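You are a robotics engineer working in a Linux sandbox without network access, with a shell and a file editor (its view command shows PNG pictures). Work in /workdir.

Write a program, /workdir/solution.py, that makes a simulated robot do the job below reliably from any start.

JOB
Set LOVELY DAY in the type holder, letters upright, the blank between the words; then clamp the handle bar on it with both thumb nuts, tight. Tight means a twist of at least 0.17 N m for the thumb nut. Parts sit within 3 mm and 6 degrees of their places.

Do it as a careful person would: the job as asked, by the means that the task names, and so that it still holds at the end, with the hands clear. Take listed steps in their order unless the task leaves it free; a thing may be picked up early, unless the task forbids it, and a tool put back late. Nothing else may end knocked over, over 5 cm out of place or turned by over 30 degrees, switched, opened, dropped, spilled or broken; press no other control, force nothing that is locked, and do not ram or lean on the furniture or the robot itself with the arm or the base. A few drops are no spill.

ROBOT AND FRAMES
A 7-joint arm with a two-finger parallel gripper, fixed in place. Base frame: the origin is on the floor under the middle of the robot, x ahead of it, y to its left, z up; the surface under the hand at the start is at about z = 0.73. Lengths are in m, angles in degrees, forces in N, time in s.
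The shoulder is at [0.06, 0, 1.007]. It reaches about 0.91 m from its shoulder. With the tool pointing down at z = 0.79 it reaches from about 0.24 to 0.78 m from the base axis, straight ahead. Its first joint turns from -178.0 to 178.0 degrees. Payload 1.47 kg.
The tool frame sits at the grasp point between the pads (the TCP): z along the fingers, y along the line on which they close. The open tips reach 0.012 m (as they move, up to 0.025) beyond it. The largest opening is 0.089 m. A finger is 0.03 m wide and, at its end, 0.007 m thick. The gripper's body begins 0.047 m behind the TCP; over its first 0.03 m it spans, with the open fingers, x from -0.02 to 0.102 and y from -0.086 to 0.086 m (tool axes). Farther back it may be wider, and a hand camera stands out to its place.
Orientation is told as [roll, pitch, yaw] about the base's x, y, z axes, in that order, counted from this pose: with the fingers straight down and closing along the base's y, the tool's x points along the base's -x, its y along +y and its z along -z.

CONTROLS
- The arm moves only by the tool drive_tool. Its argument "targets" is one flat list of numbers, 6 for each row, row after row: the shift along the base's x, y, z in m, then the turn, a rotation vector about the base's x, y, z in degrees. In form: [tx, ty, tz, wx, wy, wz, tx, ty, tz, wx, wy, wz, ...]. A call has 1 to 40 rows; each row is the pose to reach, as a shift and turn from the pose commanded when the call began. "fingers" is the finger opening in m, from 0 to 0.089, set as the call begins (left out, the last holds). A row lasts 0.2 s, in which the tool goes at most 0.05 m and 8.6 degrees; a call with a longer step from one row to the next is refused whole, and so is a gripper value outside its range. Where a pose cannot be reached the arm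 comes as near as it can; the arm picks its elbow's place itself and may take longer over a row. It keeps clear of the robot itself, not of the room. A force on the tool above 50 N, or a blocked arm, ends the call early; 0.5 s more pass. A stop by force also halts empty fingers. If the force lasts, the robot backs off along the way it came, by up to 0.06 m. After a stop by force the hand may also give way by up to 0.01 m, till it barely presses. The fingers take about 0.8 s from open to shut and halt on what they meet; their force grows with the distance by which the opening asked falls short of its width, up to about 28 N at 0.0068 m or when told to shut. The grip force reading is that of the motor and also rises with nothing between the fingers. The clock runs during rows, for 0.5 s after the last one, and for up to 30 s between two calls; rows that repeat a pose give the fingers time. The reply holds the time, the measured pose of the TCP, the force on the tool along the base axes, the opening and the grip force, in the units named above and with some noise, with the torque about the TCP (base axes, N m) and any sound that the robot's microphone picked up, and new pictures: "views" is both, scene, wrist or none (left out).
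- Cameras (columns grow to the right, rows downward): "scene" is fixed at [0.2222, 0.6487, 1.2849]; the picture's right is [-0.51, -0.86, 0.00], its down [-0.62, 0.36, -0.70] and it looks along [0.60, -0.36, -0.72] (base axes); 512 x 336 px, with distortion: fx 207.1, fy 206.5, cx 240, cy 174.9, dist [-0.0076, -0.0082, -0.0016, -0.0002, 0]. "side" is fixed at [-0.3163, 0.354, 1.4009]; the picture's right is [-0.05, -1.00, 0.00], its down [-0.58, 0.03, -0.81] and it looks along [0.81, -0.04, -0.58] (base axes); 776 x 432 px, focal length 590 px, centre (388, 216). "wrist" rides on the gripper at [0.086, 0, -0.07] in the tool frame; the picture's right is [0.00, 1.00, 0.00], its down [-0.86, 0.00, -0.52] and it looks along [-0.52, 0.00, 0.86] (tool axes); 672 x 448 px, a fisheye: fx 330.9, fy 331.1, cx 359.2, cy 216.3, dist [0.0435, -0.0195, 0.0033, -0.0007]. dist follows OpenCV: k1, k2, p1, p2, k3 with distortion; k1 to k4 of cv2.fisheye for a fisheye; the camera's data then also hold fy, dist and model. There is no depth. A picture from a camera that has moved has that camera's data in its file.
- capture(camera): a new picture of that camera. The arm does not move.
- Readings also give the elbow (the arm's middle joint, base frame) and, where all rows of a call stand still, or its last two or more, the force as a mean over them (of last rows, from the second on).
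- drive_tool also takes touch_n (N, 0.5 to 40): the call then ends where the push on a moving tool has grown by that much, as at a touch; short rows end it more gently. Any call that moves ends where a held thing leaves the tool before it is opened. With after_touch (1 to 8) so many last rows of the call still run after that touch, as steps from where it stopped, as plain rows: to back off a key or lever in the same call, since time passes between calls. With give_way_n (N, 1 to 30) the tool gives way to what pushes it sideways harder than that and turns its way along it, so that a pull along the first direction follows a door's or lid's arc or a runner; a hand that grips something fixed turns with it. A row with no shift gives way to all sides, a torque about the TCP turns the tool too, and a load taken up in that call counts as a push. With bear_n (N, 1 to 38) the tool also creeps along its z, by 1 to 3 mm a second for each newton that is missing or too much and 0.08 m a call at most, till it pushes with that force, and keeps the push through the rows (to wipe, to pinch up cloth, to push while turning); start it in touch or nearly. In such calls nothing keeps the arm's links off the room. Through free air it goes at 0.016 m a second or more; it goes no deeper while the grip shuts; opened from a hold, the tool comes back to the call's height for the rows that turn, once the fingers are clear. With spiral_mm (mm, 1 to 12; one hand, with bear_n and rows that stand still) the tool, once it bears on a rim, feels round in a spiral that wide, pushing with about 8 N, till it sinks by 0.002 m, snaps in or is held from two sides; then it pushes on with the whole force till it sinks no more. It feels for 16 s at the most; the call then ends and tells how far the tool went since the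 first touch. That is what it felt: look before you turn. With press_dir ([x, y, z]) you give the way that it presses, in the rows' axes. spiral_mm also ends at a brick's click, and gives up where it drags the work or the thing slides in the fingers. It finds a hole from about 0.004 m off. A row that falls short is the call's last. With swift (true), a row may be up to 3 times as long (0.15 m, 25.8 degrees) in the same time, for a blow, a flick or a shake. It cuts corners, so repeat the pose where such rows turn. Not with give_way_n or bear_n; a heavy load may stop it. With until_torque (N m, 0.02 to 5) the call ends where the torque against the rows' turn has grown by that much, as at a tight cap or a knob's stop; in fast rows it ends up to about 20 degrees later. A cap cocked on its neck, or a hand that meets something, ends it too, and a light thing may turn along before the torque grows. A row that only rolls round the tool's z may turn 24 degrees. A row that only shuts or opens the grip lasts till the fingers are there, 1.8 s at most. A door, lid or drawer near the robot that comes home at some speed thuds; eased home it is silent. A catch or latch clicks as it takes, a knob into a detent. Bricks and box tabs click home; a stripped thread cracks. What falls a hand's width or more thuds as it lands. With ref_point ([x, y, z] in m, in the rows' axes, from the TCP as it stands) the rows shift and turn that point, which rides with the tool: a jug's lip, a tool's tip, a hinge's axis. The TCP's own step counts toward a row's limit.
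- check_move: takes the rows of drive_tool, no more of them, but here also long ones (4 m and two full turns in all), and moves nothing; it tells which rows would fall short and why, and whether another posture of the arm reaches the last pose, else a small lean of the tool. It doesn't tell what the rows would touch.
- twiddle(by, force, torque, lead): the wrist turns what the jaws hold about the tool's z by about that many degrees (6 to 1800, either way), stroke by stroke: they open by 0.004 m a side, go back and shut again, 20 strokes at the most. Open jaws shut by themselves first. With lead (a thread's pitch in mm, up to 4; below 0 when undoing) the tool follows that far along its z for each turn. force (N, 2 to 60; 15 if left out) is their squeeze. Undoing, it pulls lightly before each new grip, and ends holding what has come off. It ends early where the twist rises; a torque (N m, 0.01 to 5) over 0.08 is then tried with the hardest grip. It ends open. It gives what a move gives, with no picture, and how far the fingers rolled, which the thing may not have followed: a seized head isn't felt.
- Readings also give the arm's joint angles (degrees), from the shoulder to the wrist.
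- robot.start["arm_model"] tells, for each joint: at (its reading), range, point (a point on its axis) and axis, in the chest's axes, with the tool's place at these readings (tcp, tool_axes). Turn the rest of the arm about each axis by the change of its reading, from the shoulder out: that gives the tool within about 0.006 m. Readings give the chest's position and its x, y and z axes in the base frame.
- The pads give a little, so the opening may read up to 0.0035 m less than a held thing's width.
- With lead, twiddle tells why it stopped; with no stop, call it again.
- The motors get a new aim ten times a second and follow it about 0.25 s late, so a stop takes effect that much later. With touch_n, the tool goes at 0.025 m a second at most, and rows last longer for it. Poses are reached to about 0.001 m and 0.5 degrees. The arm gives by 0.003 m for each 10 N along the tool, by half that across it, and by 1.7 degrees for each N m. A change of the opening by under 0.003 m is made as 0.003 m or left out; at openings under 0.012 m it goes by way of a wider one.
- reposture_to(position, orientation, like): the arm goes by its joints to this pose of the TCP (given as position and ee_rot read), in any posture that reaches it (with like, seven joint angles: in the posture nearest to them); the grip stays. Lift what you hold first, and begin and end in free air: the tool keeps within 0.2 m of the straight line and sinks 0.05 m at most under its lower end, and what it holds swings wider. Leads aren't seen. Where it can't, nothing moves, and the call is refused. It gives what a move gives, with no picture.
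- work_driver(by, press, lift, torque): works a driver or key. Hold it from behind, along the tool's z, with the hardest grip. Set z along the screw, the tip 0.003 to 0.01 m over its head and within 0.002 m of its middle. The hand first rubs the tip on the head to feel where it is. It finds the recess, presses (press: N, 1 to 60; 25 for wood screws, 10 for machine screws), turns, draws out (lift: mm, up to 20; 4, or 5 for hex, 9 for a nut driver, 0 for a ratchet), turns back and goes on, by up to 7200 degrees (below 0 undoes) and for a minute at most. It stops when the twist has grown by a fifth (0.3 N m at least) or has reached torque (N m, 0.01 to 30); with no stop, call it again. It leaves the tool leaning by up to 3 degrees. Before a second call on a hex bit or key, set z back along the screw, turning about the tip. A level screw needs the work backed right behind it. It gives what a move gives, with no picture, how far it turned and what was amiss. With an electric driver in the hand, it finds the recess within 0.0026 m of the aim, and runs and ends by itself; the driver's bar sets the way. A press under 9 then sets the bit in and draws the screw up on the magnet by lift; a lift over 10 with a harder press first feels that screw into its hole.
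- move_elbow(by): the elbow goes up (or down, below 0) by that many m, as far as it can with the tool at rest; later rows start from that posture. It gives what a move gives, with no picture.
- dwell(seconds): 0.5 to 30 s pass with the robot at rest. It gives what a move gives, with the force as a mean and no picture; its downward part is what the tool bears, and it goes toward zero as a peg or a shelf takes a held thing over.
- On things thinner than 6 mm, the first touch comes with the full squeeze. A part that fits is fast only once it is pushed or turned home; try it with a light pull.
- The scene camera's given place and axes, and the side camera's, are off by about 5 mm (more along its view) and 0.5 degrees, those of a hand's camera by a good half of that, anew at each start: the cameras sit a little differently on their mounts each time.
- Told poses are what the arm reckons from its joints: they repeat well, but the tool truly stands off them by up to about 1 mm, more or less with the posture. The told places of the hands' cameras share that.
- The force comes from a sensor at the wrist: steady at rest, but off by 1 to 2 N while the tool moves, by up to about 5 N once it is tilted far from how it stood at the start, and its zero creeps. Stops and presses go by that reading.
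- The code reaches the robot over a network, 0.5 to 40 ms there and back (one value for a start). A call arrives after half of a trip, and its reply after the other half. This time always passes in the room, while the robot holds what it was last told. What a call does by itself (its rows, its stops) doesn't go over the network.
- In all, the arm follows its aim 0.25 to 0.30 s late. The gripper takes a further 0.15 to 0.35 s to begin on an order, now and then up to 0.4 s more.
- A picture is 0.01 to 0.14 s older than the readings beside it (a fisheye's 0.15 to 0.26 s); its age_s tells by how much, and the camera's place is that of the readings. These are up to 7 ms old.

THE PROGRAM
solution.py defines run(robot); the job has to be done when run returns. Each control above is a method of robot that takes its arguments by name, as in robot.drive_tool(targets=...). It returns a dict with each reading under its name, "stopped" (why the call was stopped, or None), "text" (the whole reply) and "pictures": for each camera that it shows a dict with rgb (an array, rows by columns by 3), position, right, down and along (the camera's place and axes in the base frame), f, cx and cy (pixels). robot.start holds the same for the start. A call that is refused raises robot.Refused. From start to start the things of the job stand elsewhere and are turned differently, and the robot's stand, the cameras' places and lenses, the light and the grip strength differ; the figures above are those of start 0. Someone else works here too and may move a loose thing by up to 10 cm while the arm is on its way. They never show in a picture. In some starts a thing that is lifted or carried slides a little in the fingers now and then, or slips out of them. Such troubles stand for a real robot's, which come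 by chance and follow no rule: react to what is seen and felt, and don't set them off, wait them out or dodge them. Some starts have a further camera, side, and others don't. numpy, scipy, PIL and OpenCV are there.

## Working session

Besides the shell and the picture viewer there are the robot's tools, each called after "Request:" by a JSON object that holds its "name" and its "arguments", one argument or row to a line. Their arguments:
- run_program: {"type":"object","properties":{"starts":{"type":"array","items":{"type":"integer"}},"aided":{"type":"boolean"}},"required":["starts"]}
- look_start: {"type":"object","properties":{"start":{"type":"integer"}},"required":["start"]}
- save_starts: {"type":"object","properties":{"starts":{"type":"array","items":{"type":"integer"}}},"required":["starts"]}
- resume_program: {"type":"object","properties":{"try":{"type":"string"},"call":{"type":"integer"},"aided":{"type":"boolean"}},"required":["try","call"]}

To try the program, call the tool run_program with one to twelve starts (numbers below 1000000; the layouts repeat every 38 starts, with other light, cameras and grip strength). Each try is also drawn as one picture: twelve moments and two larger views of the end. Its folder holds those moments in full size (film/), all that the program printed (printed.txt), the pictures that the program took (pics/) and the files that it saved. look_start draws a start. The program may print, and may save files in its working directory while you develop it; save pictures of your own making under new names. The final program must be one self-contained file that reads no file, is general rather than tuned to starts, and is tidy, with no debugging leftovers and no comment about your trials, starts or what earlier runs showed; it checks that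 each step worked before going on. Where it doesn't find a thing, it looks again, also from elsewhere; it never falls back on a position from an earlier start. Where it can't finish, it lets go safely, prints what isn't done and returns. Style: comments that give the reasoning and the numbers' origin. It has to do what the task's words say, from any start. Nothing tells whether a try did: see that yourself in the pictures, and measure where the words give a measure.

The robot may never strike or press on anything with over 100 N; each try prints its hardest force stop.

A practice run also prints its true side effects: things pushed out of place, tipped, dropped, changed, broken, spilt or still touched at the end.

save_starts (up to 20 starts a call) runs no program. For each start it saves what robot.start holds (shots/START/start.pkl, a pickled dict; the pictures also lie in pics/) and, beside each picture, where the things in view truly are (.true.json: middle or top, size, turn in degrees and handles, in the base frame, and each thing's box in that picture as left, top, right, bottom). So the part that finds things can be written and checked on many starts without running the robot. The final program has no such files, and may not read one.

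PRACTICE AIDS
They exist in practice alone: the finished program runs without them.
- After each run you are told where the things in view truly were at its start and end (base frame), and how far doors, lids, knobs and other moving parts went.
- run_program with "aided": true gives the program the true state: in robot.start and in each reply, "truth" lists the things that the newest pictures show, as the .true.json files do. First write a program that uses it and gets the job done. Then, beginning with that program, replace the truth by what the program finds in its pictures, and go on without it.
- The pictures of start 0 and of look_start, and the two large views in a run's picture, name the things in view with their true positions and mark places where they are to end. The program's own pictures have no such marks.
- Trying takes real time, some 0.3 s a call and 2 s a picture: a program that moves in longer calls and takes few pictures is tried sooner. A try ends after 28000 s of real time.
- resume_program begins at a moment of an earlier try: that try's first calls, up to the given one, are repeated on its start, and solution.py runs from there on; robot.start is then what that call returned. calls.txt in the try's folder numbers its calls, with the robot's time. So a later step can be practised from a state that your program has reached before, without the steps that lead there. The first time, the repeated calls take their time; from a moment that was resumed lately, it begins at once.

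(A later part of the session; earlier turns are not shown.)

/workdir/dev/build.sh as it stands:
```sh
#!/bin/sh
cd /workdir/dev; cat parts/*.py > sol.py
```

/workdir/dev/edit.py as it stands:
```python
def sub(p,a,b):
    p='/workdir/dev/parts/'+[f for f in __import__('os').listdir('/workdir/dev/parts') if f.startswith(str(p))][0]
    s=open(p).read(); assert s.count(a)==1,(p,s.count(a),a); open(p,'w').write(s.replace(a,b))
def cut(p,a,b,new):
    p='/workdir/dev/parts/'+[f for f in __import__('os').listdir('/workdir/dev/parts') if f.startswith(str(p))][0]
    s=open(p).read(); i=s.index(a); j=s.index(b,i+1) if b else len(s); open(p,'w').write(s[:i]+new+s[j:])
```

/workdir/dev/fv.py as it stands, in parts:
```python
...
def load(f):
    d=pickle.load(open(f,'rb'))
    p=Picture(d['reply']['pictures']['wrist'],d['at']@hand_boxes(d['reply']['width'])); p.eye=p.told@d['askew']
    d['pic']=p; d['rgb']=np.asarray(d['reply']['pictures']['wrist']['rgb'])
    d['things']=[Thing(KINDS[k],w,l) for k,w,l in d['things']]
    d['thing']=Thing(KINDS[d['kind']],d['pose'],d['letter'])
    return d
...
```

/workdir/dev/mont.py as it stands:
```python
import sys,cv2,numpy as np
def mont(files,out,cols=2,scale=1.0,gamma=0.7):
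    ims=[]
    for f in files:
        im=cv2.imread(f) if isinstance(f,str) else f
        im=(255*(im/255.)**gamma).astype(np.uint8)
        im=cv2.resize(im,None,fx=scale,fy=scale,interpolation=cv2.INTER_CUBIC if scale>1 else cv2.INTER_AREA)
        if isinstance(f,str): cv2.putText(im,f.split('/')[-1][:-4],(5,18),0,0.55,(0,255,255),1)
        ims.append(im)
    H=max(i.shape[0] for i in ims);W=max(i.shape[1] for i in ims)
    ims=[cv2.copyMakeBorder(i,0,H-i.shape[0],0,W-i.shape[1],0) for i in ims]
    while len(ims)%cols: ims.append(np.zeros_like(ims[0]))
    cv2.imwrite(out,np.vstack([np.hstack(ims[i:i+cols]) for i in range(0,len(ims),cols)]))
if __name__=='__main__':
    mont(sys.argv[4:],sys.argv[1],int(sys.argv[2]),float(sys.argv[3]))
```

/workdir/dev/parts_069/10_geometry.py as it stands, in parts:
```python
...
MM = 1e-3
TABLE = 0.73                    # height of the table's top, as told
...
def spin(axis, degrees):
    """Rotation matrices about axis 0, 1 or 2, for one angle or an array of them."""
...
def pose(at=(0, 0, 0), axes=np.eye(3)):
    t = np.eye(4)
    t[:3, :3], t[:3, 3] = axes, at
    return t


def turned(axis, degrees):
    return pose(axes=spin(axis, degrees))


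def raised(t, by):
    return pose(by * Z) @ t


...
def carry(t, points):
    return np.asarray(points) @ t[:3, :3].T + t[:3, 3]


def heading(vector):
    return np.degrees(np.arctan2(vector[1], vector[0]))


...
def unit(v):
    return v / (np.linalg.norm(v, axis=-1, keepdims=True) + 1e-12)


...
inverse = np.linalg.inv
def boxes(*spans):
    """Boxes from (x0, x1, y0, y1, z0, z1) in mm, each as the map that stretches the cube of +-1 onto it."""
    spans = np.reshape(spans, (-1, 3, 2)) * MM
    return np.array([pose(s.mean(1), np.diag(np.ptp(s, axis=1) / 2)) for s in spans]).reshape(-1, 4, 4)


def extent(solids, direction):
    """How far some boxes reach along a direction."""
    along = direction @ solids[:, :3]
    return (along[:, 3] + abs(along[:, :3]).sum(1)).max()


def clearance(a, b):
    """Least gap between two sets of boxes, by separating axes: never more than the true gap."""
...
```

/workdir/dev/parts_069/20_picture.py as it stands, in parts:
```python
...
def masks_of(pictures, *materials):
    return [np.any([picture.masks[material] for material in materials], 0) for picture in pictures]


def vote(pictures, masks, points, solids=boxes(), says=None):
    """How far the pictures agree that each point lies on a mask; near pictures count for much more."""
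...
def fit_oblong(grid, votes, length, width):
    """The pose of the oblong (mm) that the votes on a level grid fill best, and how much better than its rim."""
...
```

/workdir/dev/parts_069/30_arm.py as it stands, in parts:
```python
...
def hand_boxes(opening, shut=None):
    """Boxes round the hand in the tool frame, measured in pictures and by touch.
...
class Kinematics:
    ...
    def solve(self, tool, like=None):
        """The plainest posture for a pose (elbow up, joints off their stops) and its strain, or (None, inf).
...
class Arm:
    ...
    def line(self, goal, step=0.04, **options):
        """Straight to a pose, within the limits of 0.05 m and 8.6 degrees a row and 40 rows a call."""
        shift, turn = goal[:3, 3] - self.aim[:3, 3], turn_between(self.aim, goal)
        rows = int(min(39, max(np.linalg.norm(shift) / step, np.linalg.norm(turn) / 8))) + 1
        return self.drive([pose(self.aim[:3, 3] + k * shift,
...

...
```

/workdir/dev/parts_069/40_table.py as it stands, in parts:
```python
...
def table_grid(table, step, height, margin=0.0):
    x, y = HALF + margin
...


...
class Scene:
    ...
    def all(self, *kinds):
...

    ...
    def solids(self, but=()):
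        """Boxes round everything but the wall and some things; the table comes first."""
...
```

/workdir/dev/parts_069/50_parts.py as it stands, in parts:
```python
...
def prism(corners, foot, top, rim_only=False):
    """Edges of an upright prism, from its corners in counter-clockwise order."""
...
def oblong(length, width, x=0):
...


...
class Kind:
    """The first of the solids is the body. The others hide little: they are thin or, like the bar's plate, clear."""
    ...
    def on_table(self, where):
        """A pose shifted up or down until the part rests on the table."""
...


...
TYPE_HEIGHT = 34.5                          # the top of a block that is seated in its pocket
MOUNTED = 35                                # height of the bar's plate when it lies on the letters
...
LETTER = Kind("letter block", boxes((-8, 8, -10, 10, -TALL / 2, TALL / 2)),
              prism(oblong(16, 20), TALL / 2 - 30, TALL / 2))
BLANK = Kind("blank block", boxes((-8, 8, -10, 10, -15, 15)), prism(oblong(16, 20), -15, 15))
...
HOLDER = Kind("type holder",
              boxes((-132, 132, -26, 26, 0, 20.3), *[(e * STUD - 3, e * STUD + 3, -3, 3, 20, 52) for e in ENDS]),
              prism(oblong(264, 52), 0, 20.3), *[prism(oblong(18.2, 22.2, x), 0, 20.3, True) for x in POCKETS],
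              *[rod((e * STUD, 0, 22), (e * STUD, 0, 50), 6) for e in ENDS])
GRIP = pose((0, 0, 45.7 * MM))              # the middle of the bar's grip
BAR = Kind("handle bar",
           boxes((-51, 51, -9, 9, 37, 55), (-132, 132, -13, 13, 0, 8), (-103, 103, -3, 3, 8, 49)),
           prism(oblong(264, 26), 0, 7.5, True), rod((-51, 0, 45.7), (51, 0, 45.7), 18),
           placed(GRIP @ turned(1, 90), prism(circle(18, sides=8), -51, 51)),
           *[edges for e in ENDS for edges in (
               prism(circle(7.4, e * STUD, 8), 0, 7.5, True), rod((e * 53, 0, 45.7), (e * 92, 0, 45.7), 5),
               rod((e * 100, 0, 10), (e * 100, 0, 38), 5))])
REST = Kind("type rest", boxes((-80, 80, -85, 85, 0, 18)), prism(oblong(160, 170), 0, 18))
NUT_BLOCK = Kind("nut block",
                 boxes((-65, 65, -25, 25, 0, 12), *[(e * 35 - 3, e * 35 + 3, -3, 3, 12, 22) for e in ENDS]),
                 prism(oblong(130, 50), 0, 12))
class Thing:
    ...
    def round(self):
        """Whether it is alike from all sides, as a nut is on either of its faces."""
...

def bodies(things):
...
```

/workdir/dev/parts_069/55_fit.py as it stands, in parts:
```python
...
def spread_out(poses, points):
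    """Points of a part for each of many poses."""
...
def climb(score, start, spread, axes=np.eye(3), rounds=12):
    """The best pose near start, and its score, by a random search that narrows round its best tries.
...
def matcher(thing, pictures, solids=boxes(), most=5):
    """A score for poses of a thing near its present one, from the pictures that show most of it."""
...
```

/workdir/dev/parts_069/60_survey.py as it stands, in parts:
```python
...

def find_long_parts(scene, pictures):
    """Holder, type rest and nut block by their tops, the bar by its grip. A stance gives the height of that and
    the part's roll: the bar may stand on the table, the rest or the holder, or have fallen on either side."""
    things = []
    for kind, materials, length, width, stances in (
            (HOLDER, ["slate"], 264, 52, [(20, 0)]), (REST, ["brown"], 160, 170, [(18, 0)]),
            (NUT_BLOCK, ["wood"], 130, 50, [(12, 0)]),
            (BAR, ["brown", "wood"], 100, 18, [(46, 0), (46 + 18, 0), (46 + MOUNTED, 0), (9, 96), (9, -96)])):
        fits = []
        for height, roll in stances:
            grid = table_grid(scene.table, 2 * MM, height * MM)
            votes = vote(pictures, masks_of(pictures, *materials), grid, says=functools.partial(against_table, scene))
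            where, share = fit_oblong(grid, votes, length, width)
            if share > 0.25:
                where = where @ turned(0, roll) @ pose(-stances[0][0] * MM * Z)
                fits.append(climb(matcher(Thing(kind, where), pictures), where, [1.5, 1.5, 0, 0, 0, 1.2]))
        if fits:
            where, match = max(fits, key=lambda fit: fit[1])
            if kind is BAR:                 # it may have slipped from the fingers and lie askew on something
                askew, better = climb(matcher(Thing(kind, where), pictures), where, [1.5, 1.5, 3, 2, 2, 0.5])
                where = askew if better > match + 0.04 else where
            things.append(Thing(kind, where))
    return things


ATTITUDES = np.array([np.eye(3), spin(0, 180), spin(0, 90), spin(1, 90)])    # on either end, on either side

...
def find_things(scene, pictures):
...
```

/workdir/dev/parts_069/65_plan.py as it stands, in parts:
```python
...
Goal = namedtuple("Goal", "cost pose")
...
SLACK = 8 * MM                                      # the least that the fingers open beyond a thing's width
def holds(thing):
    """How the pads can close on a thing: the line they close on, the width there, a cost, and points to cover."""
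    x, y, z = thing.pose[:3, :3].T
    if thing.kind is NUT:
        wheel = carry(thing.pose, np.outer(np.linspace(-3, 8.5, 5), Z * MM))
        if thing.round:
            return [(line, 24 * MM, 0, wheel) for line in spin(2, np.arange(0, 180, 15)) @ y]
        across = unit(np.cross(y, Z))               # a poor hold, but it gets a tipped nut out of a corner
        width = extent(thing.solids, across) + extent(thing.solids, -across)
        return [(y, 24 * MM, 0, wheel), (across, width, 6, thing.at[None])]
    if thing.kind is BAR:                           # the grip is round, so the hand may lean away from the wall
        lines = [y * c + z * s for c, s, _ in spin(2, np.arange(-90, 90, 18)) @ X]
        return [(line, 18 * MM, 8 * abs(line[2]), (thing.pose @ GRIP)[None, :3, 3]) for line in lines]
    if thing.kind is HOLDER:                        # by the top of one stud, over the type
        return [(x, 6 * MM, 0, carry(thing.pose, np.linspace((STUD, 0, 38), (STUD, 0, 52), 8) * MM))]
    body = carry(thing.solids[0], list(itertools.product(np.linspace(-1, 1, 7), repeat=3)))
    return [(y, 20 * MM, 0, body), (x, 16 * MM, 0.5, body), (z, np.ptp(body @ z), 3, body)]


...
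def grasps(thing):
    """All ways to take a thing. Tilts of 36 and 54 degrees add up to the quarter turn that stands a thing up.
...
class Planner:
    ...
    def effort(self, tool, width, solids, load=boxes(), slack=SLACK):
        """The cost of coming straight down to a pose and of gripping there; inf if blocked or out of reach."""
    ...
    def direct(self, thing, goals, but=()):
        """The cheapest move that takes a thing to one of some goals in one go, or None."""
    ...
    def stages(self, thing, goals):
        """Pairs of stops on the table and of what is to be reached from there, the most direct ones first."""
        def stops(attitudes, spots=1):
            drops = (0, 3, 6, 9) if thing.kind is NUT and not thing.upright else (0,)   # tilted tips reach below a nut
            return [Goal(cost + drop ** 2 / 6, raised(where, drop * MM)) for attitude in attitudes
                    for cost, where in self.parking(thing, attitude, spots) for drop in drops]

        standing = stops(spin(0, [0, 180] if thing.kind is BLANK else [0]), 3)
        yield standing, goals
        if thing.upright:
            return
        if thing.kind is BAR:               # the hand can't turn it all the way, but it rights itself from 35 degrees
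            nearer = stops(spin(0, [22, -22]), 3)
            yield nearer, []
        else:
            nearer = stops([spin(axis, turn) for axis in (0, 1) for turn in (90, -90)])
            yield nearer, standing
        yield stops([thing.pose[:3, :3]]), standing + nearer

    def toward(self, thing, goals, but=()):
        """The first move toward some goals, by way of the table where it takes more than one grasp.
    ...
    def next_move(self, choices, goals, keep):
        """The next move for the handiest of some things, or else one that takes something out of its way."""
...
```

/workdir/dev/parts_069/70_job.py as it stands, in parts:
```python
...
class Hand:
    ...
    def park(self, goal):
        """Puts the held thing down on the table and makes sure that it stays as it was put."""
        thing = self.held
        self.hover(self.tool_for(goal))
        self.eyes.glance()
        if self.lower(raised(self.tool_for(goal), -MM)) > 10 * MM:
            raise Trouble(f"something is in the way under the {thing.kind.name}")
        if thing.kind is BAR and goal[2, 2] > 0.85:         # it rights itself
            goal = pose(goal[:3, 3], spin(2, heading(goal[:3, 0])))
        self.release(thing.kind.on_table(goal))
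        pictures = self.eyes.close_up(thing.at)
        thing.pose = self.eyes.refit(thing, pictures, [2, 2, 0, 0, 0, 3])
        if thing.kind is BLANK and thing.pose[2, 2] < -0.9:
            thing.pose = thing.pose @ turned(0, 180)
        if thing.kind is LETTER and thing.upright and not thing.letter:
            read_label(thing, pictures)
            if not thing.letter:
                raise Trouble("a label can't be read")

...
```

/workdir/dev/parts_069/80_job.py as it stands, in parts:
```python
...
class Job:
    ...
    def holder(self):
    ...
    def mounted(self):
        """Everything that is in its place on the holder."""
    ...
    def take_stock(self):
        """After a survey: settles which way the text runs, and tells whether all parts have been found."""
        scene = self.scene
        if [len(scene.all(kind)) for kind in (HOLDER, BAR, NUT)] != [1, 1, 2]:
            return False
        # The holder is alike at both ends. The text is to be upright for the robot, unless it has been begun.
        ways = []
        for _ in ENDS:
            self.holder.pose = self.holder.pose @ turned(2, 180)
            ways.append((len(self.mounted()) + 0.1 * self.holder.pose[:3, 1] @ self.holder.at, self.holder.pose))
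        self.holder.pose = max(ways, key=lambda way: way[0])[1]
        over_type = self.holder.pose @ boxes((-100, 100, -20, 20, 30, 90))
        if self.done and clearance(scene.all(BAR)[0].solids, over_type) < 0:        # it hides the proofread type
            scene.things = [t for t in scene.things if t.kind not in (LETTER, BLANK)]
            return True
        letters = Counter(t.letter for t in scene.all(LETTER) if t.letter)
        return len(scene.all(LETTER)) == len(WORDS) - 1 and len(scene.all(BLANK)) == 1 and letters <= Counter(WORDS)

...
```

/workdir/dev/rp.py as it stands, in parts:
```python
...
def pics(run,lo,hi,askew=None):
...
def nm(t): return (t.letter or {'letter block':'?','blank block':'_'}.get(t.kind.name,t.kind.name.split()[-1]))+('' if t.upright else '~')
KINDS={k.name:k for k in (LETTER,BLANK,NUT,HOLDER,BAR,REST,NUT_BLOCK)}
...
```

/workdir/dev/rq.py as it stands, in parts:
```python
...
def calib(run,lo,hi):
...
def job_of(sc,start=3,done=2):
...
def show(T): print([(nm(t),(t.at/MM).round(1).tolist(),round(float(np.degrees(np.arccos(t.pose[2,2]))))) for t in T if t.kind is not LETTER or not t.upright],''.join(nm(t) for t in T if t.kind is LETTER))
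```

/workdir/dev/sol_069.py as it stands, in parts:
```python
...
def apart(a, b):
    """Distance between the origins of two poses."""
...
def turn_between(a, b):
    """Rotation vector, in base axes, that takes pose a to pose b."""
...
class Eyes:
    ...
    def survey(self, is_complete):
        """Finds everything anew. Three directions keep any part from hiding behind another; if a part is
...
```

```bash
cd /workdir; sed -n 395,470p runs/069_start299/calls.txt | cut -c1-200
```

```text
395 684.4 s reposture_to
396 685.9 s reposture_to
397 687.4 s reposture_to
398 688.9 s reposture_to
399 690.2 s drive_tool
400 691.6 s reposture_to
401 692.9 s drive_tool
402 695.0 s reposture_to
403 697.1 s drive_tool
404 699.1 s reposture_to
405 701.3 s drive_tool
406 703.4 s reposture_to
407 705.6 s drive_tool
408 737.4 s drive_tool
409 739.0 s reposture_to
410 740.5 s reposture_to
411 742.1 s reposture_to
412 743.6 s reposture_to
413 745.2 s reposture_to
414 746.6 s drive_tool
415 749.0 s drive_tool
416 750.1 s drive_tool
417 752.1 s drive_tool
418 753.5 s reposture_to
419 754.9 s reposture_to
420 757.1 s reposture_to
421 759.3 s drive_tool
422 760.8 s reposture_to
423 762.2 s drive_tool
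424 763.5 s reposture_to
425 764.8 s drive_tool
426 766.1 s reposture_to
427 767.5 s drive_tool
428 769.1 s reposture_to
429 770.5 s drive_tool
430 772.2 s reposture_to
431 773.8 s reposture_to
432 775.1 s drive_tool
433 777.4 s reposture_to
434 779.6 s drive_tool
435 780.9 s reposture_to
436 782.3 s drive_tool
437 784.4 s reposture_to
438 786.6 s drive_tool
439 788.9 s reposture_to
440 791.0 s drive_tool
441 792.6 s reposture_to
442 794.1 s reposture_to
443 795.6 s reposture_to
444 797.1 s reposture_to
445 798.5 s reposture_to
446 799.9 s drive_tool
447 802.1 s reposture_to
448 804.2 s drive_tool
449 805.4 s reposture_to
450 806.8 s drive_tool
451 808.1 s reposture_to
452 809.5 s drive_tool
453 810.9 s reposture_to
454 812.2 s drive_tool
455 843.8 s drive_tool
456 845.4 s reposture_to
457 847.0 s reposture_to
458 848.5 s reposture_to
459 850.0 s reposture_to
460 851.6 s reposture_to
461 853.0 s drive_tool
462 855.4 s drive_tool
463 856.5 s drive_tool
464 858.1 s drive_tool
465 859.5 s reposture_to
466 860.9 s reposture_to
467 862.3 s reposture_to
468 863.6 s drive_tool
469 865.1 s reposture_to
470 866.5 s drive_tool
```

```bash
cd /workdir/dev; export OMP_NUM_THREADS=1 OPENBLAS_NUM_THREADS=1; P=../runs/069_start299/pics; python3 mont.py /tmp/m.png 3 0.9 $P/408_wrist.png $P/461_wrist.png $P/510_wrist.png $P/420_wrist.png $P/432_wrist.png $P/449_wrist.png $P/422_wrist.png $P/434_wrist.png $P/451_wrist.png
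cat > q16.py <<'E'
from rq import *
a,sc=calib('069_start299',15,57)
for lo,hi in ((418,453),(468,502),(519,551)):
    P=pics('069_start299',lo,hi,a)
    for t in find_long_parts(sc,P):
        if t.kind in (BAR,HOLDER): print(lo,nm(t),(t.at/MM).round(1),(t.pose@GRIP)[:3,3]/MM,Rotation.from_matrix(t.pose[:3,:3]).as_euler('xyz',degrees=True),matcher(t,P)(t.pose[None]))
E
python3 q16.py
```

```text
418 holder [518.6 352.5 730. ] [518.6  352.46 775.7 ] [  0.     0.   -45.09] [0.5]
418 bar [521.5 355.2 719. ] [520.64 356.03 764.7 ] [ -0.21   1.52 128.11] [0.5]
468 holder [518.3 352.2 730. ] [518.35 352.22 775.7 ] [  0.     0.   -44.93] [0.51]
468 bar~ [526.7 356.6 727.6] [518.16 356.64 772.5 ] [ -8.02   7.23 131.27] [0.5]
519 holder [518.5 352.3 730. ] [518.53 352.31 775.7 ] [  0.     0.   -44.91] [0.5]
519 bar [518.9 360.  721.7] [516.36 361.17 767.28] [ -1.62   3.17 128.21] [0.49]
```

View /tmp/m.png

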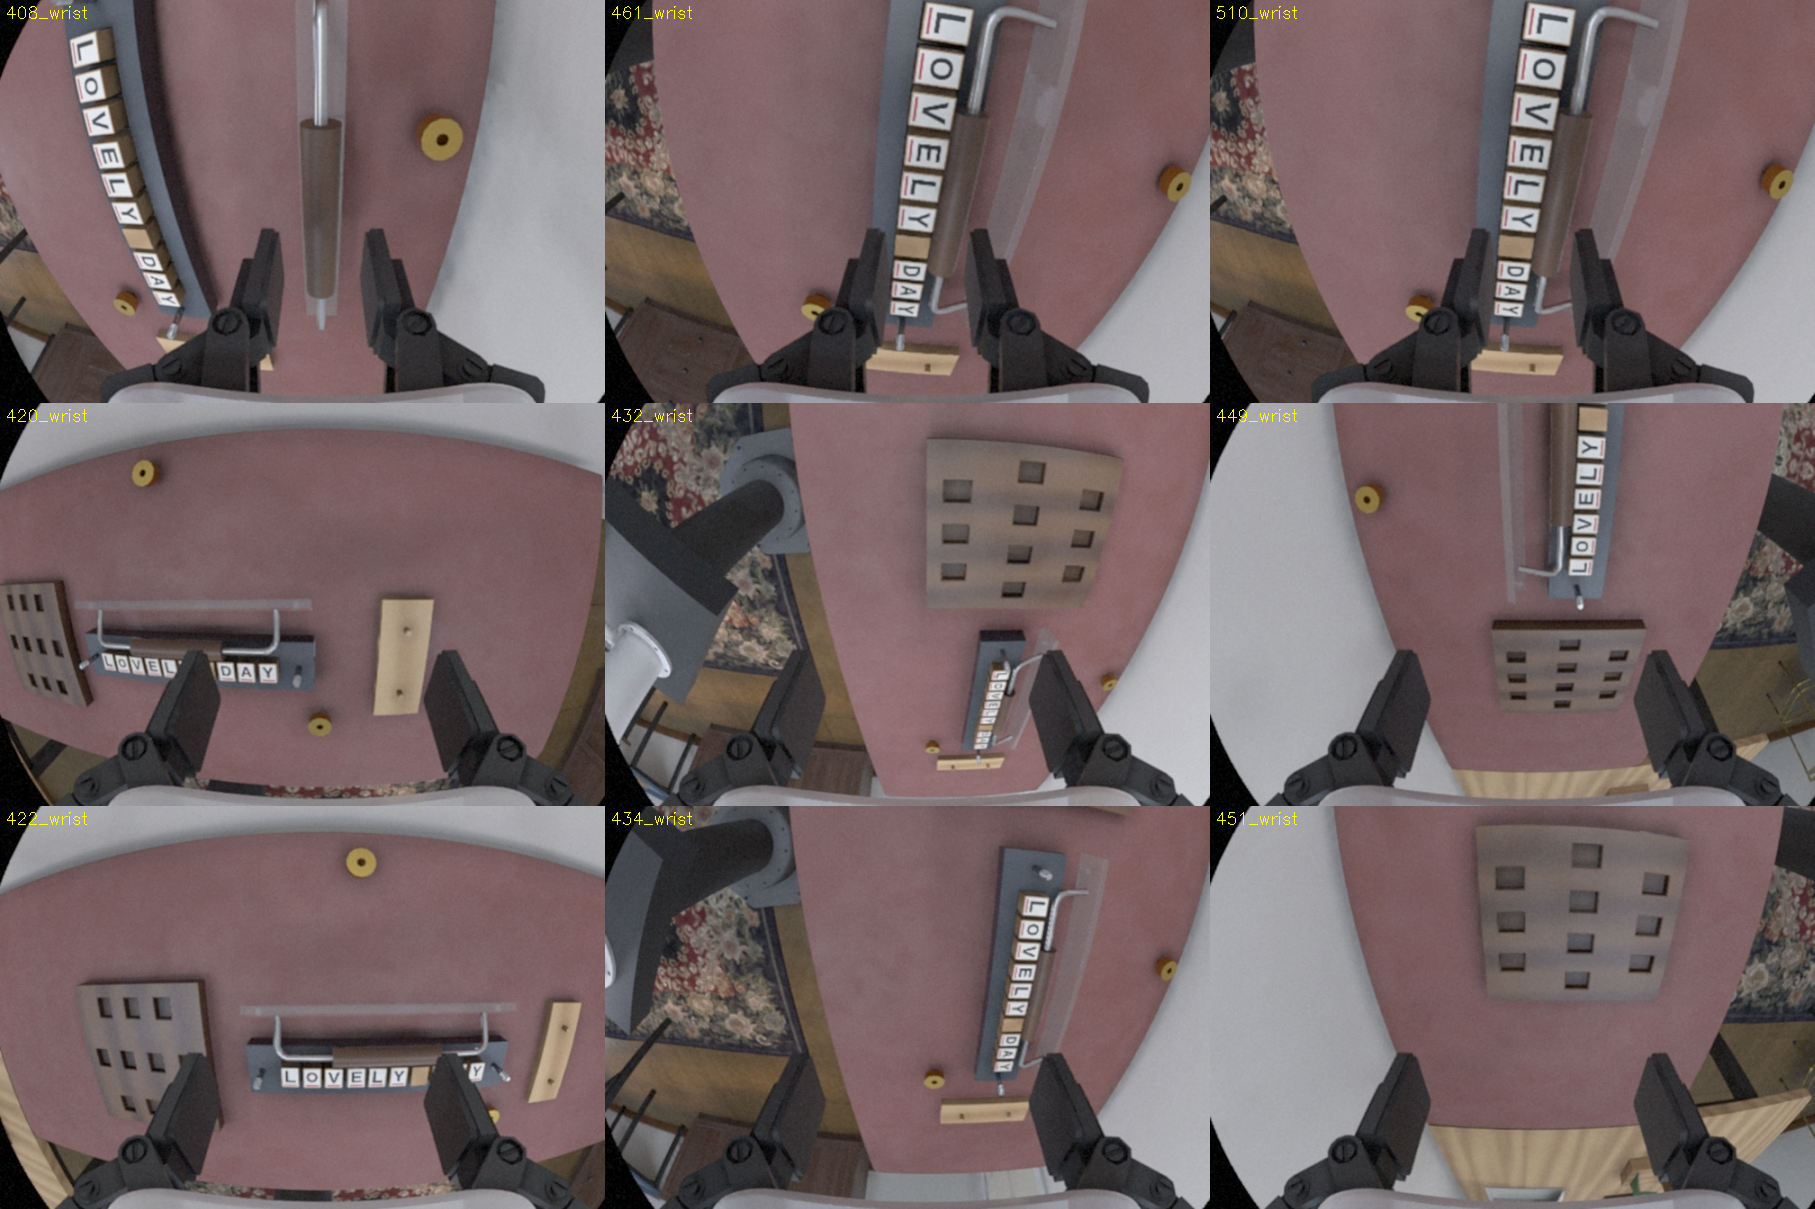

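```bash
cd /workdir/dev; export OMP_NUM_THREADS=1 OPENBLAS_NUM_THREADS=1
cat > q17.py <<'E'
from rq import *
import multiprocessing as mp
ST=[(46,0),(64,0),(81,0),(9,96),(9,-96),(28,70),(28,-70)]
def table(scene,pictures):
    L=[t for t in find_long_parts(scene,pictures) if t.kind is not BAR]; out=[]
    for height,roll in ST:
        grid=table_grid(scene.table,2*MM,height*MM)
        votes=vote(pictures,masks_of(pictures,'brown','wood'),grid,says=functools.partial(against_table,scene))
        where,share=fit_oblong(grid,votes,100,18)
        where=where@turned(0,roll)@pose(-46*MM*Z)
        w,m=climb(matcher(Thing(BAR,where),pictures),where,[1.5,1.5,0,0,0,1.2])
        w2,m2=climb(matcher(Thing(BAR,w),pictures),w,[1.5,1.5,3,2,2,0.5])
        out.append((height,roll,share,m,m2,clearance(w@BAR.solids[:2],bodies(L))/MM,(w@GRIP)[:3,3]/MM,(w2@GRIP)[:3,3]/MM,Rotation.from_matrix(w2[:3,:3]).as_euler('xyz',degrees=True)))
    return out
if __name__=='__main__':
    a,sc=calib('069_start299',15,57)
    def one(r): return table(sc,pics('069_start299',*r,a))
    with mp.Pool(2) as p:
        for o in p.imap(one,((418,453),(468,502),(519,551),(566,600))):
            for r in o: print('%d %4d share %.2f m %.2f m2 %.2f gap %5.1f'%r[:6],*[x.round(0) for x in r[6:]])
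            print()
E
python3 q17.py
```

```text
46    0 share 0.44 m 0.46 m2 0.50 gap  -8.0 [521. 358. 776.] [521. 356. 765.] [ -0.   2. 128.]
64    0 share 0.29 m 0.14 m2 0.17 gap  -0.0 [261. 563. 794.] [261. 563. 809.] [-2. 10. 44.]
81    0 share 0.30 m 0.19 m2 0.20 gap  17.0 [238. 542. 811.] [236. 539. 811.] [ 3. -2. 49.]
9   96 share 0.51 m 0.24 m2 0.25 gap -12.9 [694. 196. 739.] [693. 195. 739.] [97.  2. 44.]
9  -96 share 0.51 m 0.26 m2 0.28 gap -12.9 [694. 195. 739.] [695. 194. 742.] [-110.    7.   47.]
28   70 share 0.47 m 0.48 m2 0.52 gap  -3.8 [531. 366. 758.] [531. 366. 760.] [ 72.  -0. -44.]
28  -70 share 0.47 m 0.44 m2 0.46 gap -16.0 [528. 364. 758.] [527. 364. 757.] [-58.   1. -47.]

46    0 share 0.43 m 0.42 m2 0.50 gap  -8.0 [526. 361. 776.] [518. 357. 772.] [ -8.   7. 131.]
64    0 share 0.29 m 0.14 m2 0.17 gap  -0.0 [261. 562. 794.] [261. 562. 811.] [-5.  8. 46.]
81    0 share 0.31 m 0.16 m2 0.17 gap  17.0 [249. 553. 811.] [252. 558. 792.] [-1.  8. 49.]
9   96 share 0.51 m 0.23 m2 0.25 gap -12.9 [693. 196. 739.] [693. 195. 739.] [98.  4. 45.]
9  -96 share 0.51 m 0.27 m2 0.28 gap -12.9 [694. 195. 739.] [694. 194. 741.] [-102.    5.   46.]
28   70 share 0.47 m 0.44 m2 0.47 gap -16.0 [528. 365. 758.] [528. 363. 758.] [ 55.  -1. 132.]
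28  -70 share 0.47 m 0.48 m2 0.53 gap  -7.5 [518. 361. 758.] [516. 358. 761.] [-75.   2. 129.]

46    0 share 0.44 m 0.44 m2 0.49 gap  -8.0 [524. 362. 776.] [516. 361. 767.] [ -2.   3. 128.]
64    0 share 0.28 m 0.14 m2 0.16 gap  -0.0 [262. 562. 794.] [262. 562. 795.] [-3.  2. 45.]
81    0 share 0.30 m 0.15 m2 0.18 gap  17.0 [251. 559. 811.] [261. 573. 805.] [-8. 18. 49.]
9   96 share 0.50 m 0.25 m2 0.26 gap -12.9 [694. 196. 739.] [694. 196. 739.] [98.  2. 44.]
9  -96 share 0.50 m 0.25 m2 0.25 gap -12.9 [694. 195. 739.] [694. 194. 740.] [-97.   4.  46.]
28   70 share 0.46 m 0.44 m2 0.45 gap -16.5 [528. 365. 758.] [526. 365. 755.] [ 58.  -0. 133.]
28  -70 share 0.46 m 0.47 m2 0.52 gap  -3.8 [531. 366. 758.] [531. 366. 760.] [-73.   0. 136.]

46    0 share 0.44 m 0.46 m2 0.49 gap  -8.0 [522. 358. 776.] [521. 358. 767.] [ -0.   1. 128.]
64    0 share 0.30 m 0.15 m2 0.18 gap  -0.0 [228. 565. 794.] [232. 559. 791.] [ 1.  1. 39.]
81    0 share 0.30 m 0.15 m2 0.19 gap  17.0 [255. 555. 811.] [259. 563. 805.] [-3. 10. 49.]
9   96 share 0.50 m 0.23 m2 0.26 gap -12.9 [694. 196. 739.] [693. 196. 740.] [98.  4. 45.]
9  -96 share 0.50 m 0.26 m2 0.28 gap -12.9 [694. 195. 739.] [695. 194. 742.] [-101.    7.   47.]
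28   70 share 0.45 m 0.45 m2 0.47 gap -16.0 [529. 364. 758.] [528. 363. 758.] [ 56.  -1. 132.]
28  -70 share 0.45 m 0.49 m2 0.53 gap  -3.8 [530. 366. 758.] [530. 365. 759.] [-72.   0. 135.]
```

```bash
cd /workdir/dev; export OMP_NUM_THREADS=1 OPENBLAS_NUM_THREADS=1; cat edit.py; diff -rq parts parts_069
cat > e1.py <<'E'
from edit import *
sub('50_parts','''REST = Kind("type rest"''','''LINE = Kind("line of type", boxes((-98, 98, -10, 10, 0, TYPE_HEIGHT)), prism(oblong(196, 20), 20, TYPE_HEIGHT))
REST = Kind("type rest"''')
s=open('parts/60_survey.py').read()
a=s.index('def find_long_parts'); b=s.index('ATTITUDES =')
s=s[:a]+'''def sunk_share(kind, poses, solids):
    """For each pose, the share of a part's edges that would lie well inside some boxes."""
    points = spread_out(poses, kind.edges[:, :3])
    inside = np.zeros(points.shape[:2], bool)
    for box in solids:
        inside |= (abs(carry(inverse(box), points)) < 1 - 2 * MM / np.linalg.norm(box[:3, :3], axis=0)).all(2)
    return inside.mean(1)


# Heights of the bar's grip, each with the rolls that go with it. The bar may stand on the table, the rest or the
# type. On its side it may lie on the table, or have its grip or the edge of its plate up on the holder or the rest.
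BAR_STANCES = {46: [0], 46 + 18: [0], 46 + MOUNTED: [0], 9: [96, -96, 119, -119], 28: [70, -70]}


def find_long_parts(scene, pictures):
    """Holder, type rest and nut block by their tops, and then the bar by its grip."""
    def fit(kind, where, spread):
        """The edges of other parts can pass for those of the bar, but it can't lie inside them."""
        score = matcher(Thing(kind, where), pictures)
        others = bodies(things + [Thing(LINE, t.pose) for t in things if t.kind is HOLDER])
        return climb(lambda poses: score(poses) - (kind is BAR) * sunk_share(kind, poses, others), where, spread)

    things = []
    for kind, materials, length, width, stances in (
            (HOLDER, ["slate"], 264, 52, {20: [0]}), (REST, ["brown"], 160, 170, {18: [0]}),
            (NUT_BLOCK, ["wood"], 130, 50, {12: [0]}), (BAR, ["brown", "wood"], 100, 18, BAR_STANCES)):
        fits, foot = [], pose(-next(iter(stances)) * MM * Z)
        for height, rolls in stances.items():
            grid = table_grid(scene.table, 2 * MM, height * MM)
            votes = vote(pictures, masks_of(pictures, *materials), grid, says=functools.partial(against_table, scene))
            top, share = fit_oblong(grid, votes, length, width)
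            if share > 0.25:
                fits += [fit(kind, top @ turned(0, roll) @ foot, [1.5, 1.5, 0, 0, 0, 1.2]) for roll in rolls]
        if fits:
            where, match = max(fits, key=lambda fit: fit[1])
            if kind is BAR:                 # it may have slipped from the fingers and lie askew on something
                askew, better = fit(kind, where, [1.5, 1.5, 3, 2, 2, 0.5])
                where = askew if better > match + 0.04 else where
            things.append(Thing(kind, where))
    return things


'''+s[b:]
open('parts/60_survey.py','w').write(s)
E
python3 e1.py; cd ..; sh dev/build.sh; cd dev; python3 q16.py
```

```text
def sub(p,a,b):
    p='/workdir/dev/parts/'+[f for f in __import__('os').listdir('/workdir/dev/parts') if f.startswith(str(p))][0]
    s=open(p).read(); assert s.count(a)==1,(p,s.count(a),a); open(p,'w').write(s.replace(a,b))
def cut(p,a,b,new):
    p='/workdir/dev/parts/'+[f for f in __import__('os').listdir('/workdir/dev/parts') if f.startswith(str(p))][0]
    s=open(p).read(); i=s.index(a); j=s.index(b,i+1) if b else len(s); open(p,'w').write(s[:i]+new+s[j:])
418 holder [518.6 352.5 730. ] [518.6  352.46 775.7 ] [  0.     0.   -45.09] [0.5]
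418 bar~ [560.6 397.3 742.3] [530.69 366.48 757.9 ] [ 70.     0.   -44.19] [0.49]
468 holder [518.3 352.2 730. ] [518.35 352.22 775.7 ] [  0.     0.   -44.93] [0.51]
468 bar~ [561.5 397.2 745.7] [531.08 365.93 759.29] [-72.64   0.2  135.87] [0.53]
519 holder [518.5 352.3 730. ] [518.53 352.31 775.7 ] [  0.     0.   -44.91] [0.5]
519 bar~ [561.9 397.2 746.4] [531.38 366.04 760.02] [-72.68  -0.05 135.6 ] [0.52]
```

```bash
cd /workdir/dev; export OMP_NUM_THREADS=1 OPENBLAS_NUM_THREADS=1
cat > q18.py <<'E'
from rq import *
import sol_069 as old, multiprocessing as mp
def one(f):
    try:
        scene,P=survey(f)
    except Exception as e: return None
    o=[t for t in old.find_long_parts(scene,P) if t.kind.name=='handle bar']; n=[t for t in find_long_parts(scene,P) if t.kind is BAR]
    if not o or not n: return f+' missing %d %d'%(len(o),len(n))
    o,n=o[0],n[0]; d=apart(o.pose,n.pose)/MM; r=np.linalg.norm(turn_between(o.pose,n.pose))
    e=lambda t:'%s %s %.2f'%(((t.pose@GRIP)[:3,3]/MM).round(),Rotation.from_matrix(t.pose[:3,:3]).as_euler('xyz',degrees=True).round(),matcher(Thing(BAR,t.pose),P)(t.pose[None])[0])
    return f+(' same' if d<.5 and r<.5 else ' DIFF %.1f %.1f  %s | %s'%(d,r,e(o),e(n)))
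F=sorted(f.split('runs/')[1] for f in glob.glob('/workdir/runs/0[3-6]*/survey*.pkl'))[::-1]
print(len(F),flush=True)
with mp.Pool(2) as p:
    for r in p.imap(one,F): print(r,flush=True)
E
timeout 560 python3 q18.py > /tmp/q18.txt 2>&1; head -1 /tmp/q18.txt; grep -c same /tmp/q18.txt; grep -v same /tmp/q18.txt | head -40
```

```text
254
22
254
```

```bash
cd /workdir/dev; export OMP_NUM_THREADS=1 OPENBLAS_NUM_THREADS=1
cp sol.py sol_t1.py
cat > q18.py <<'E'
from rq import *
import sol, sol_069 as old, multiprocessing as mp, os
C={}
v0,f0=sol.vote,sol.fit_oblong
def v(pictures,masks,points,**k):
    key=('v',round(float(points[0,0,2]),4),int(masks[0].sum()),int(masks[-1].sum()))
    if key not in C: C[key]=v0(pictures,masks,points,**k)
    return C[key]
def fo(grid,votes,l,w):
    key=('f',id(votes),l,w)
    if key not in C: C[key]=f0(grid,votes,l,w)
    return C[key]
sol.vote=old.vote=v; sol.fit_oblong=old.fit_oblong=fo
def one(f):
    C.clear()
    try: scene,P=survey(f)
    except Exception as e: return f+' unreadable'
    o=[t for t in old.find_long_parts(scene,P) if t.kind.name=='handle bar']; n=[t for t in find_long_parts(scene,P) if t.kind is BAR]
    if not o or not n: return f+' missing %d %d'%(len(o),len(n))
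    o,n=o[0],n[0]; d=apart(o.pose,n.pose)/MM; r=np.linalg.norm(turn_between(o.pose,n.pose))
    e=lambda t:'%s %s %.2f'%(((t.pose@GRIP)[:3,3]/MM).round(),Rotation.from_matrix(t.pose[:3,:3]).as_euler('xyz',degrees=True).round(),matcher(Thing(BAR,t.pose),P)(t.pose[None])[0])
    return f+(' same' if d<.5 and r<.5 else ' DIFF %.1f %.1f  %s | %s'%(d,r,e(o),e(n)))
A=sorted(f.split('runs/')[1] for f in glob.glob('/workdir/runs/0[3-6]*/survey*.pkl'))[::-1]
last={}
for f in A: last.setdefault(f.split('/')[0],f)      # the last survey of each try
done=[l.split()[0] for l in open('/tmp/q18.txt')]
F=[f for f in last.values() if f not in done]
print(len(F),flush=True)
with mp.Pool(2) as p:
    for r in p.imap(one,F): print(r,flush=True)
E
nohup python3 q18.py > /tmp/q18b.txt 2>&1 &
sleep 5; cat /tmp/q18b.txt; grep -n "def holds" -A16 parts/65_plan.py | head -5; cat q13.py | head -30
```

```text
63
9:def holds(thing):
10-    """How the pads can close on a thing: the line they close on, the width there, a cost, and points to cover."""
11-    x, y, z = thing.pose[:3, :3].T
12-    if thing.kind is NUT:
13-        wheel = carry(thing.pose, np.outer(np.linspace(-3, 8.5, 5), Z * MM))
"""planner test: a dropped part in each attitude at random spots; follow the chain of moves"""
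from rq import *
from multiprocessing import Pool
ATT={'nut inv':(NUT,spin(0,180)),'nut rim':(NUT,spin(1,90)),'nut lean':(NUT,spin(1,40)),
     'let inv':(LETTER,spin(0,180)),'let x':(LETTER,spin(0,90)),'let y':(LETTER,spin(1,90)),'blank x':(BLANK,spin(0,90)),'bar side':(BAR,spin(0,96))}
def one(arg):
    name,seed=arg; kind,att=ATT[name]; dice=np.random.default_rng(seed)
    a,sc=calib('055_start268',15,57)
    T=[Thing(KINDS[k],w,l) for k,w,l in pickle.load(open('cache/things268.pkl','rb'))]
    sc.things=[t for t in T if t.kind in (HOLDER,REST,NUT_BLOCK) or (kind is NUT and t.kind is BAR)]
    job=Job(Fake(pickle.load(open('/workdir/shots/2/start.pkl','rb')))); job.scene.__dict__.update(sc.__dict__); sc=job.scene
    while True:
        xy=[dice.uniform(-.4,.4),dice.uniform(-.19,.2),0]; at=carry(sc.table,xy); R=spin(2,dice.uniform(0,360))@att
        low=8.5*MM*np.cos(np.radians(40))+6*MM*np.sin(np.radians(40)) if name=='nut lean' else extent(pose(axes=R)@kind.solids,-Z)
        w=pose(at+low*Z,R); w=levelled(w) if kind is NUT else w
        t=Thing(kind,w,None)
        if clearance(t.solids,sc.solids()[1:])>5*MM and clearance(t.solids,sc.wall)>5*MM and .28<np.hypot(*at[:2])<.8: break
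    sc.things.append(t)
    goals={NUT:lambda:[Goal(0,job.on_stud(1,ENGAGED)@turned(2,k)) for k in range(0,360,20)],
           BAR:lambda:[Goal(0,raised(job.holder.pose,MOUNTED*MM)@turned(2,k)) for k in (0,180)]}.get(kind,lambda:[Goal(0,job.seat(4))])()
    log=[];t0=time.process_time()
    for _ in range(6):
        try: m=job.planner.next_move([t],goals,[x for x in sc.things if x is not t])
        except Trouble: log.append('FAIL'); break
        tilt=lambda p:round(np.degrees(np.arccos(-(p@inverse(m.grasp.grip))[2,2])))
        if any(m.goal is g.pose for g in goals): log.append('ok'); break
        drop=-extent(m.goal@kind.solids,-Z)-TABLE
        log.append('%d/%d>%d%s'%(tilt(t.pose),tilt(m.goal),round(np.degrees(np.arccos(np.clip(m.goal[2,2],-1,1)))),'+%d'%round(drop/MM) if drop>MM else ''))
        t.pose=raised(m.goal,-drop)
        if kind is NUT and not abs(t.pose[2,2])>.99: t.pose=levelled(t.pose)
```

```bash
cd /workdir/dev; export OMP_NUM_THREADS=1 OPENBLAS_NUM_THREADS=1
cat > e2.py <<'E'
from edit import *
sub('65_plan','''        return [(line, 18 * MM, 8 * abs(line[2]), (thing.pose @ GRIP)[None, :3, 3]) for line in lines]
''','''        plate = carry(thing.pose, np.linspace((0, -13, 3.75), (0, 13, 3.75), 14) * MM)
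        return ([(line, 18 * MM, 8 * abs(line[2]), (thing.pose @ GRIP)[None, :3, 3]) for line in lines]
                + [(z, 7.5 * MM, 6, plate)])        # for a fallen bar whose grip lies against something
''')
sub('65_plan','''            yield nearer, []
        else:
            nearer = stops([spin(axis, turn) for axis in (0, 1) for turn in (90, -90)])
            yield nearer, standing
        yield stops([thing.pose[:3, :3]]), standing + nearer
''','''            yield nearer, []
            yield stops(spin(0, [95, -95])), nearer
        else:
            nearer = stops([spin(axis, turn) for axis in (0, 1) for turn in (90, -90)])
            yield nearer, standing
            yield stops([thing.pose[:3, :3]]), standing + nearer
''')
sub('80_job','''            scene.things = [t for t in scene.things if t.kind not in (LETTER, BLANK)]
''','''            scene.things = [t for t in scene.things if t.kind not in (LETTER, BLANK)] + [Thing(LINE, self.holder.pose)]
''')
E
python3 e2.py; cd ..; sh dev/build.sh; cd dev
cat > q19.py <<'E'
from rq import *
a,sc=calib('069_start299',15,57)
f='cache/things299.pkl'
if not os.path.exists(f): pickle.dump([(t.kind.name,t.pose,t.letter) for t in find_things(sc,pics('069_start299',418,453,a))],open(f,'wb'))
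sc.things=[Thing(KINDS[k],w,l) for k,w,l in pickle.load(open(f,'rb'))]; show(sc.things)
job=job_of(sc,299%38,1); sc=job.scene; show(sc.things)
t=sc.all(BAR)[0]; print('wall',clearance(t.solids,sc.wall))
goals=[Goal(0,raised(job.holder.pose,MOUNTED*MM)@turned(2,k)) for k in (0,180)]
for _ in range(5):
    t0=time.process_time()
    m=job.planner.next_move([t],goals,job.mounted())
    tilt=lambda p:round(np.degrees(np.arccos(-(p@inverse(m.grasp.grip))[2,2])))
    print(nm(m.thing),round(m.cost,1),m.grasp.width,tilt(t.pose),tilt(m.goal),m.goal[:3,3]/MM,round(np.degrees(np.arccos(m.goal[2,2]))),round(time.process_time()-t0))
    if any(m.goal is g.pose for g in goals): break
    g=m.goal
    if m.thing.kind is BAR and g[2,2]>.85: g=pose(g[:3,3],spin(2,heading(g[:3,0])))
    m.thing.pose=m.thing.kind.on_table(g)
E
ls ../shots | tr '\n' ' '; python3 q19.py; cat /tmp/q18b.txt | grep -v same; grep -c same /tmp/q18b.txt
```

```text
0 1 10 11 12 13 14 15 16 17 18 19 2 20 21 22 23 24 25 257 26 268 27 28 282 29 3 30 31 32 33 34 35 36 37 4 5 6 7 8 9 [('holder', [518.6, 352.5, 730.0], 0), ('rest', [338.0, 532.9, 730.0], 0), ('block', [673.9, 195.9, 730.0], 0), ('bar~', [560.6, 397.3, 742.3], 70), ('_', [539.8, 331.2, 749.5], 0), ('nut', [631.8, 505.6, 738.5], 0), ('nut', [561.4, 201.0, 738.5], 0)] YLYLDVAOE
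stock True
[('holder', [518.6, 352.5, 730.0], 0), ('rest', [338.0, 532.9, 730.0], 0), ('block', [673.9, 195.9, 730.0], 0), ('bar~', [560.6, 397.3, 742.3], 70), ('nut', [631.8, 505.6, 738.5], 0), ('nut', [561.4, 201.0, 738.5], 0), ('type', [518.6, 352.5, 730.0], 0)] 
wall 0.1650175966503995
63
8Traceback (most recent call last):
  File "/workdir/dev/q19.py", line 11, in <module>
    m=job.planner.next_move([t],goals,job.mounted())
  File "/workdir/dev/sol.py", line 1177, in next_move
    raise Trouble(f"no way was found to move the {thing.kind.name}")
sol.Trouble: no way was found to move the handle bar
```

Request:
{"name": "save_starts", "arguments": {
  "starts": [299]
}}

```text
shots/299: start.pkl, pics/000_scene.true.json, pics/000_wrist.true.json, pics/000_side.true.json
```

```bash
cd /workdir/dev; export OMP_NUM_THREADS=1 OPENBLAS_NUM_THREADS=1
cat > q20.py <<'E'
from rq import *
a,sc=calib('069_start299',15,57)
sc.things=[Thing(KINDS[k],w,l) for k,w,l in pickle.load(open('cache/things299.pkl','rb'))]
job=job_of(sc,299,1); sc=job.scene; t=sc.all(BAR)[0]; pl=job.planner
solids=sc.solids(but=(t,)); n=0
for g in grasps(t):
    if g.width<.01:
        tool=t.pose@inverse(g.grip); hand=tool@hand_boxes(g.width+SLACK,g.width)
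        q,st=job.arm.kinematics.solve(tool)
        print('%.1f tilt %d low %.1f wall %.0f gap %.1f strain %.1f eff %.1f'%(g.cost,np.degrees(np.arccos(-tool[2,2])),(-extent(hand,-Z)-TABLE)/MM,clearance(hand,sc.wall)/MM,clearance(hand,solids)/MM,st,pl.effort(tool,g.width,solids)))
        n+=1
        if n>12: break
for stops,on in pl.stages(t,[]):
    m=pl.direct(t,stops); print(len(stops),m and (m.cost,m.grasp.width,m.goal[:3,3]))
    if m: print(pl.direct(Thing(BAR,BAR.on_table(m.goal)),on,(t,)) is not None,len(on))
E
python3 q20.py
```

```text
stock True
6.0 tilt 20 low 10.4 wall 17 gap 10.4 strain inf eff inf
6.0 tilt 20 low 10.4 wall 17 gap 10.4 strain inf eff inf
6.2 tilt 20 low 10.4 wall 17 gap 10.4 strain inf eff inf
6.2 tilt 20 low 10.4 wall 17 gap 10.4 strain inf eff inf
6.2 tilt 20 low 10.4 wall 17 gap 10.4 strain inf eff inf
6.2 tilt 20 low 10.4 wall 17 gap 10.4 strain inf eff inf
6.3 tilt 20 low 10.4 wall 17 gap 10.4 strain inf eff inf
6.3 tilt 20 low 10.4 wall 17 gap 10.4 strain inf eff inf
6.3 tilt 20 low 10.4 wall 17 gap 10.4 strain inf eff inf
6.3 tilt 20 low 10.4 wall 17 gap 10.4 strain inf eff inf
6.4 tilt 23 low 7.4 wall 16 gap 7.4 strain inf eff inf
6.4 tilt 23 low 7.4 wall 16 gap 7.4 strain inf eff inf
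6.4 tilt 23 low 7.4 wall 16 gap 7.4 strain inf eff inf
6 None
12 None
2 None
```

```bash
cd /workdir/dev; export OMP_NUM_THREADS=1 OPENBLAS_NUM_THREADS=1
cat > e3.py <<'E'
from edit import *
cut('65_plan','''        plate = carry(thing.pose''','''    if thing.kind is HOLDER:''','''        found = [(line, 18 * MM, 8 * abs(line[2]), (thing.pose @ GRIP)[None, :3, 3]) for line in lines]
        if abs(z[2]) < 0.6:                         # a fallen bar's grip may lie against something; its plate is free
            plate = carry(thing.pose, np.linspace((0, -13, 4), (0, 13, 4), 14) * MM)
            found.append((unit(z * [1, 1, 0]), 8.5 * MM, 6, plate))
        return found
''')
sub('65_plan','''            yield nearer, []
            yield stops(spin(0, [95, -95])), nearer
        else:
            nearer = stops([spin(axis, turn) for axis in (0, 1) for turn in (90, -90)])
            yield nearer, standing
            yield stops([thing.pose[:3, :3]]), standing + nearer
''','''            yield nearer, []
        else:
            nearer = stops([spin(axis, turn) for axis in (0, 1) for turn in (90, -90)])
            yield nearer, standing
        yield stops([thing.pose[:3, :3]]), standing + nearer
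''')
sub('70_job','''        if thing.kind is BAR and goal[2, 2] > 0.85:         # it rights itself
            goal = pose(goal[:3, 3], spin(2, heading(goal[:3, 0])))
''','''        if thing.kind is BAR:               # it rights itself, or sinks onto its side
            roll = 0 if goal[2, 2] > 0.85 else 96 * np.sign(goal[2, 1])
            goal = pose(goal[:3, 3], spin(2, heading(goal[:3, 0])) @ spin(0, roll))
''')
E
python3 e3.py; cd ..; sh dev/build.sh; cd dev
sed -i 's/job_of(sc,299%38,1)/job_of(sc,299,1)/; s/if m.thing.kind is BAR and g\[2,2\]>.85: g=.*/if m.thing.kind is BAR: g=pose(g[:3,3],spin(2,heading(g[:3,0]))@spin(0,0 if g[2,2]>.85 else 96*np.sign(g[2,1])))/' q19.py
python3 q19.py; python3 q20.py;  cat /tmp/q18b.txt | grep -v same; grep -c same /tmp/q18b.txt
```

```text
[('holder', [518.6, 352.5, 730.0], 0), ('rest', [338.0, 532.9, 730.0], 0), ('block', [673.9, 195.9, 730.0], 0), ('bar~', [560.6, 397.3, 742.3], 70), ('_', [539.8, 331.2, 749.5], 0), ('nut', [631.8, 505.6, 738.5], 0), ('nut', [561.4, 201.0, 738.5], 0)] YLYLDVAOE
stock True
[('holder', [518.6, 352.5, 730.0], 0), ('rest', [338.0, 532.9, 730.0], 0), ('block', [673.9, 195.9, 730.0], 0), ('bar~', [560.6, 397.3, 742.3], 70), ('nut', [631.8, 505.6, 738.5], 0), ('nut', [561.4, 201.0, 738.5], 0), ('type', [518.6, 352.5, 730.0], 0)] 
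wall 0.1650175966503995
bar~ 6.0 0.0085 0 0 [417.67 255.03 742.22] 70 11
bar~ 8.0 0.018000000000000002 6 68 [396.47 318.67 734.87] 22 2
bar 0.0 0.018000000000000002 0 0 [518.6  352.46 765.  ] 0 0
stock True
6.0 tilt 0 low 14.9 wall 100 gap 13.5 strain 0.0 eff 0.0
6.0 tilt 0 low 14.9 wall 100 gap 13.5 strain 0.0 eff 0.0
6.2 tilt 0 low 14.9 wall 100 gap 13.4 strain 0.0 eff 0.0
6.2 tilt 0 low 14.9 wall 100 gap 13.5 strain 0.0 eff 0.0
6.2 tilt 0 low 14.9 wall 100 gap 13.5 strain 0.0 eff 0.0
6.2 tilt 0 low 14.9 wall 100 gap 13.4 strain 0.0 eff 0.0
6.3 tilt 0 low 14.9 wall 100 gap 13.4 strain 0.0 eff 0.0
6.3 tilt 0 low 14.9 wall 100 gap 13.6 strain 0.0 eff 0.0
6.3 tilt 0 low 14.9 wall 100 gap 13.6 strain 0.0 eff 0.0
6.3 tilt 0 low 14.9 wall 100 gap 13.4 strain 0.0 eff 0.0
6.4 tilt 12 low 11.7 wall 101 gap 11.7 strain 0.1 eff 0.1
6.4 tilt 12 low 11.7 wall 100 gap 11.7 strain 0.0 eff 0.0
6.4 tilt 12 low 11.7 wall 100 gap 11.7 strain 0.0 eff 0.0
6 None
12 None
1 (np.float64(6.004118350545475), 0.0085, array([0.42, 0.26, 0.74]))
True 18
63
17
```

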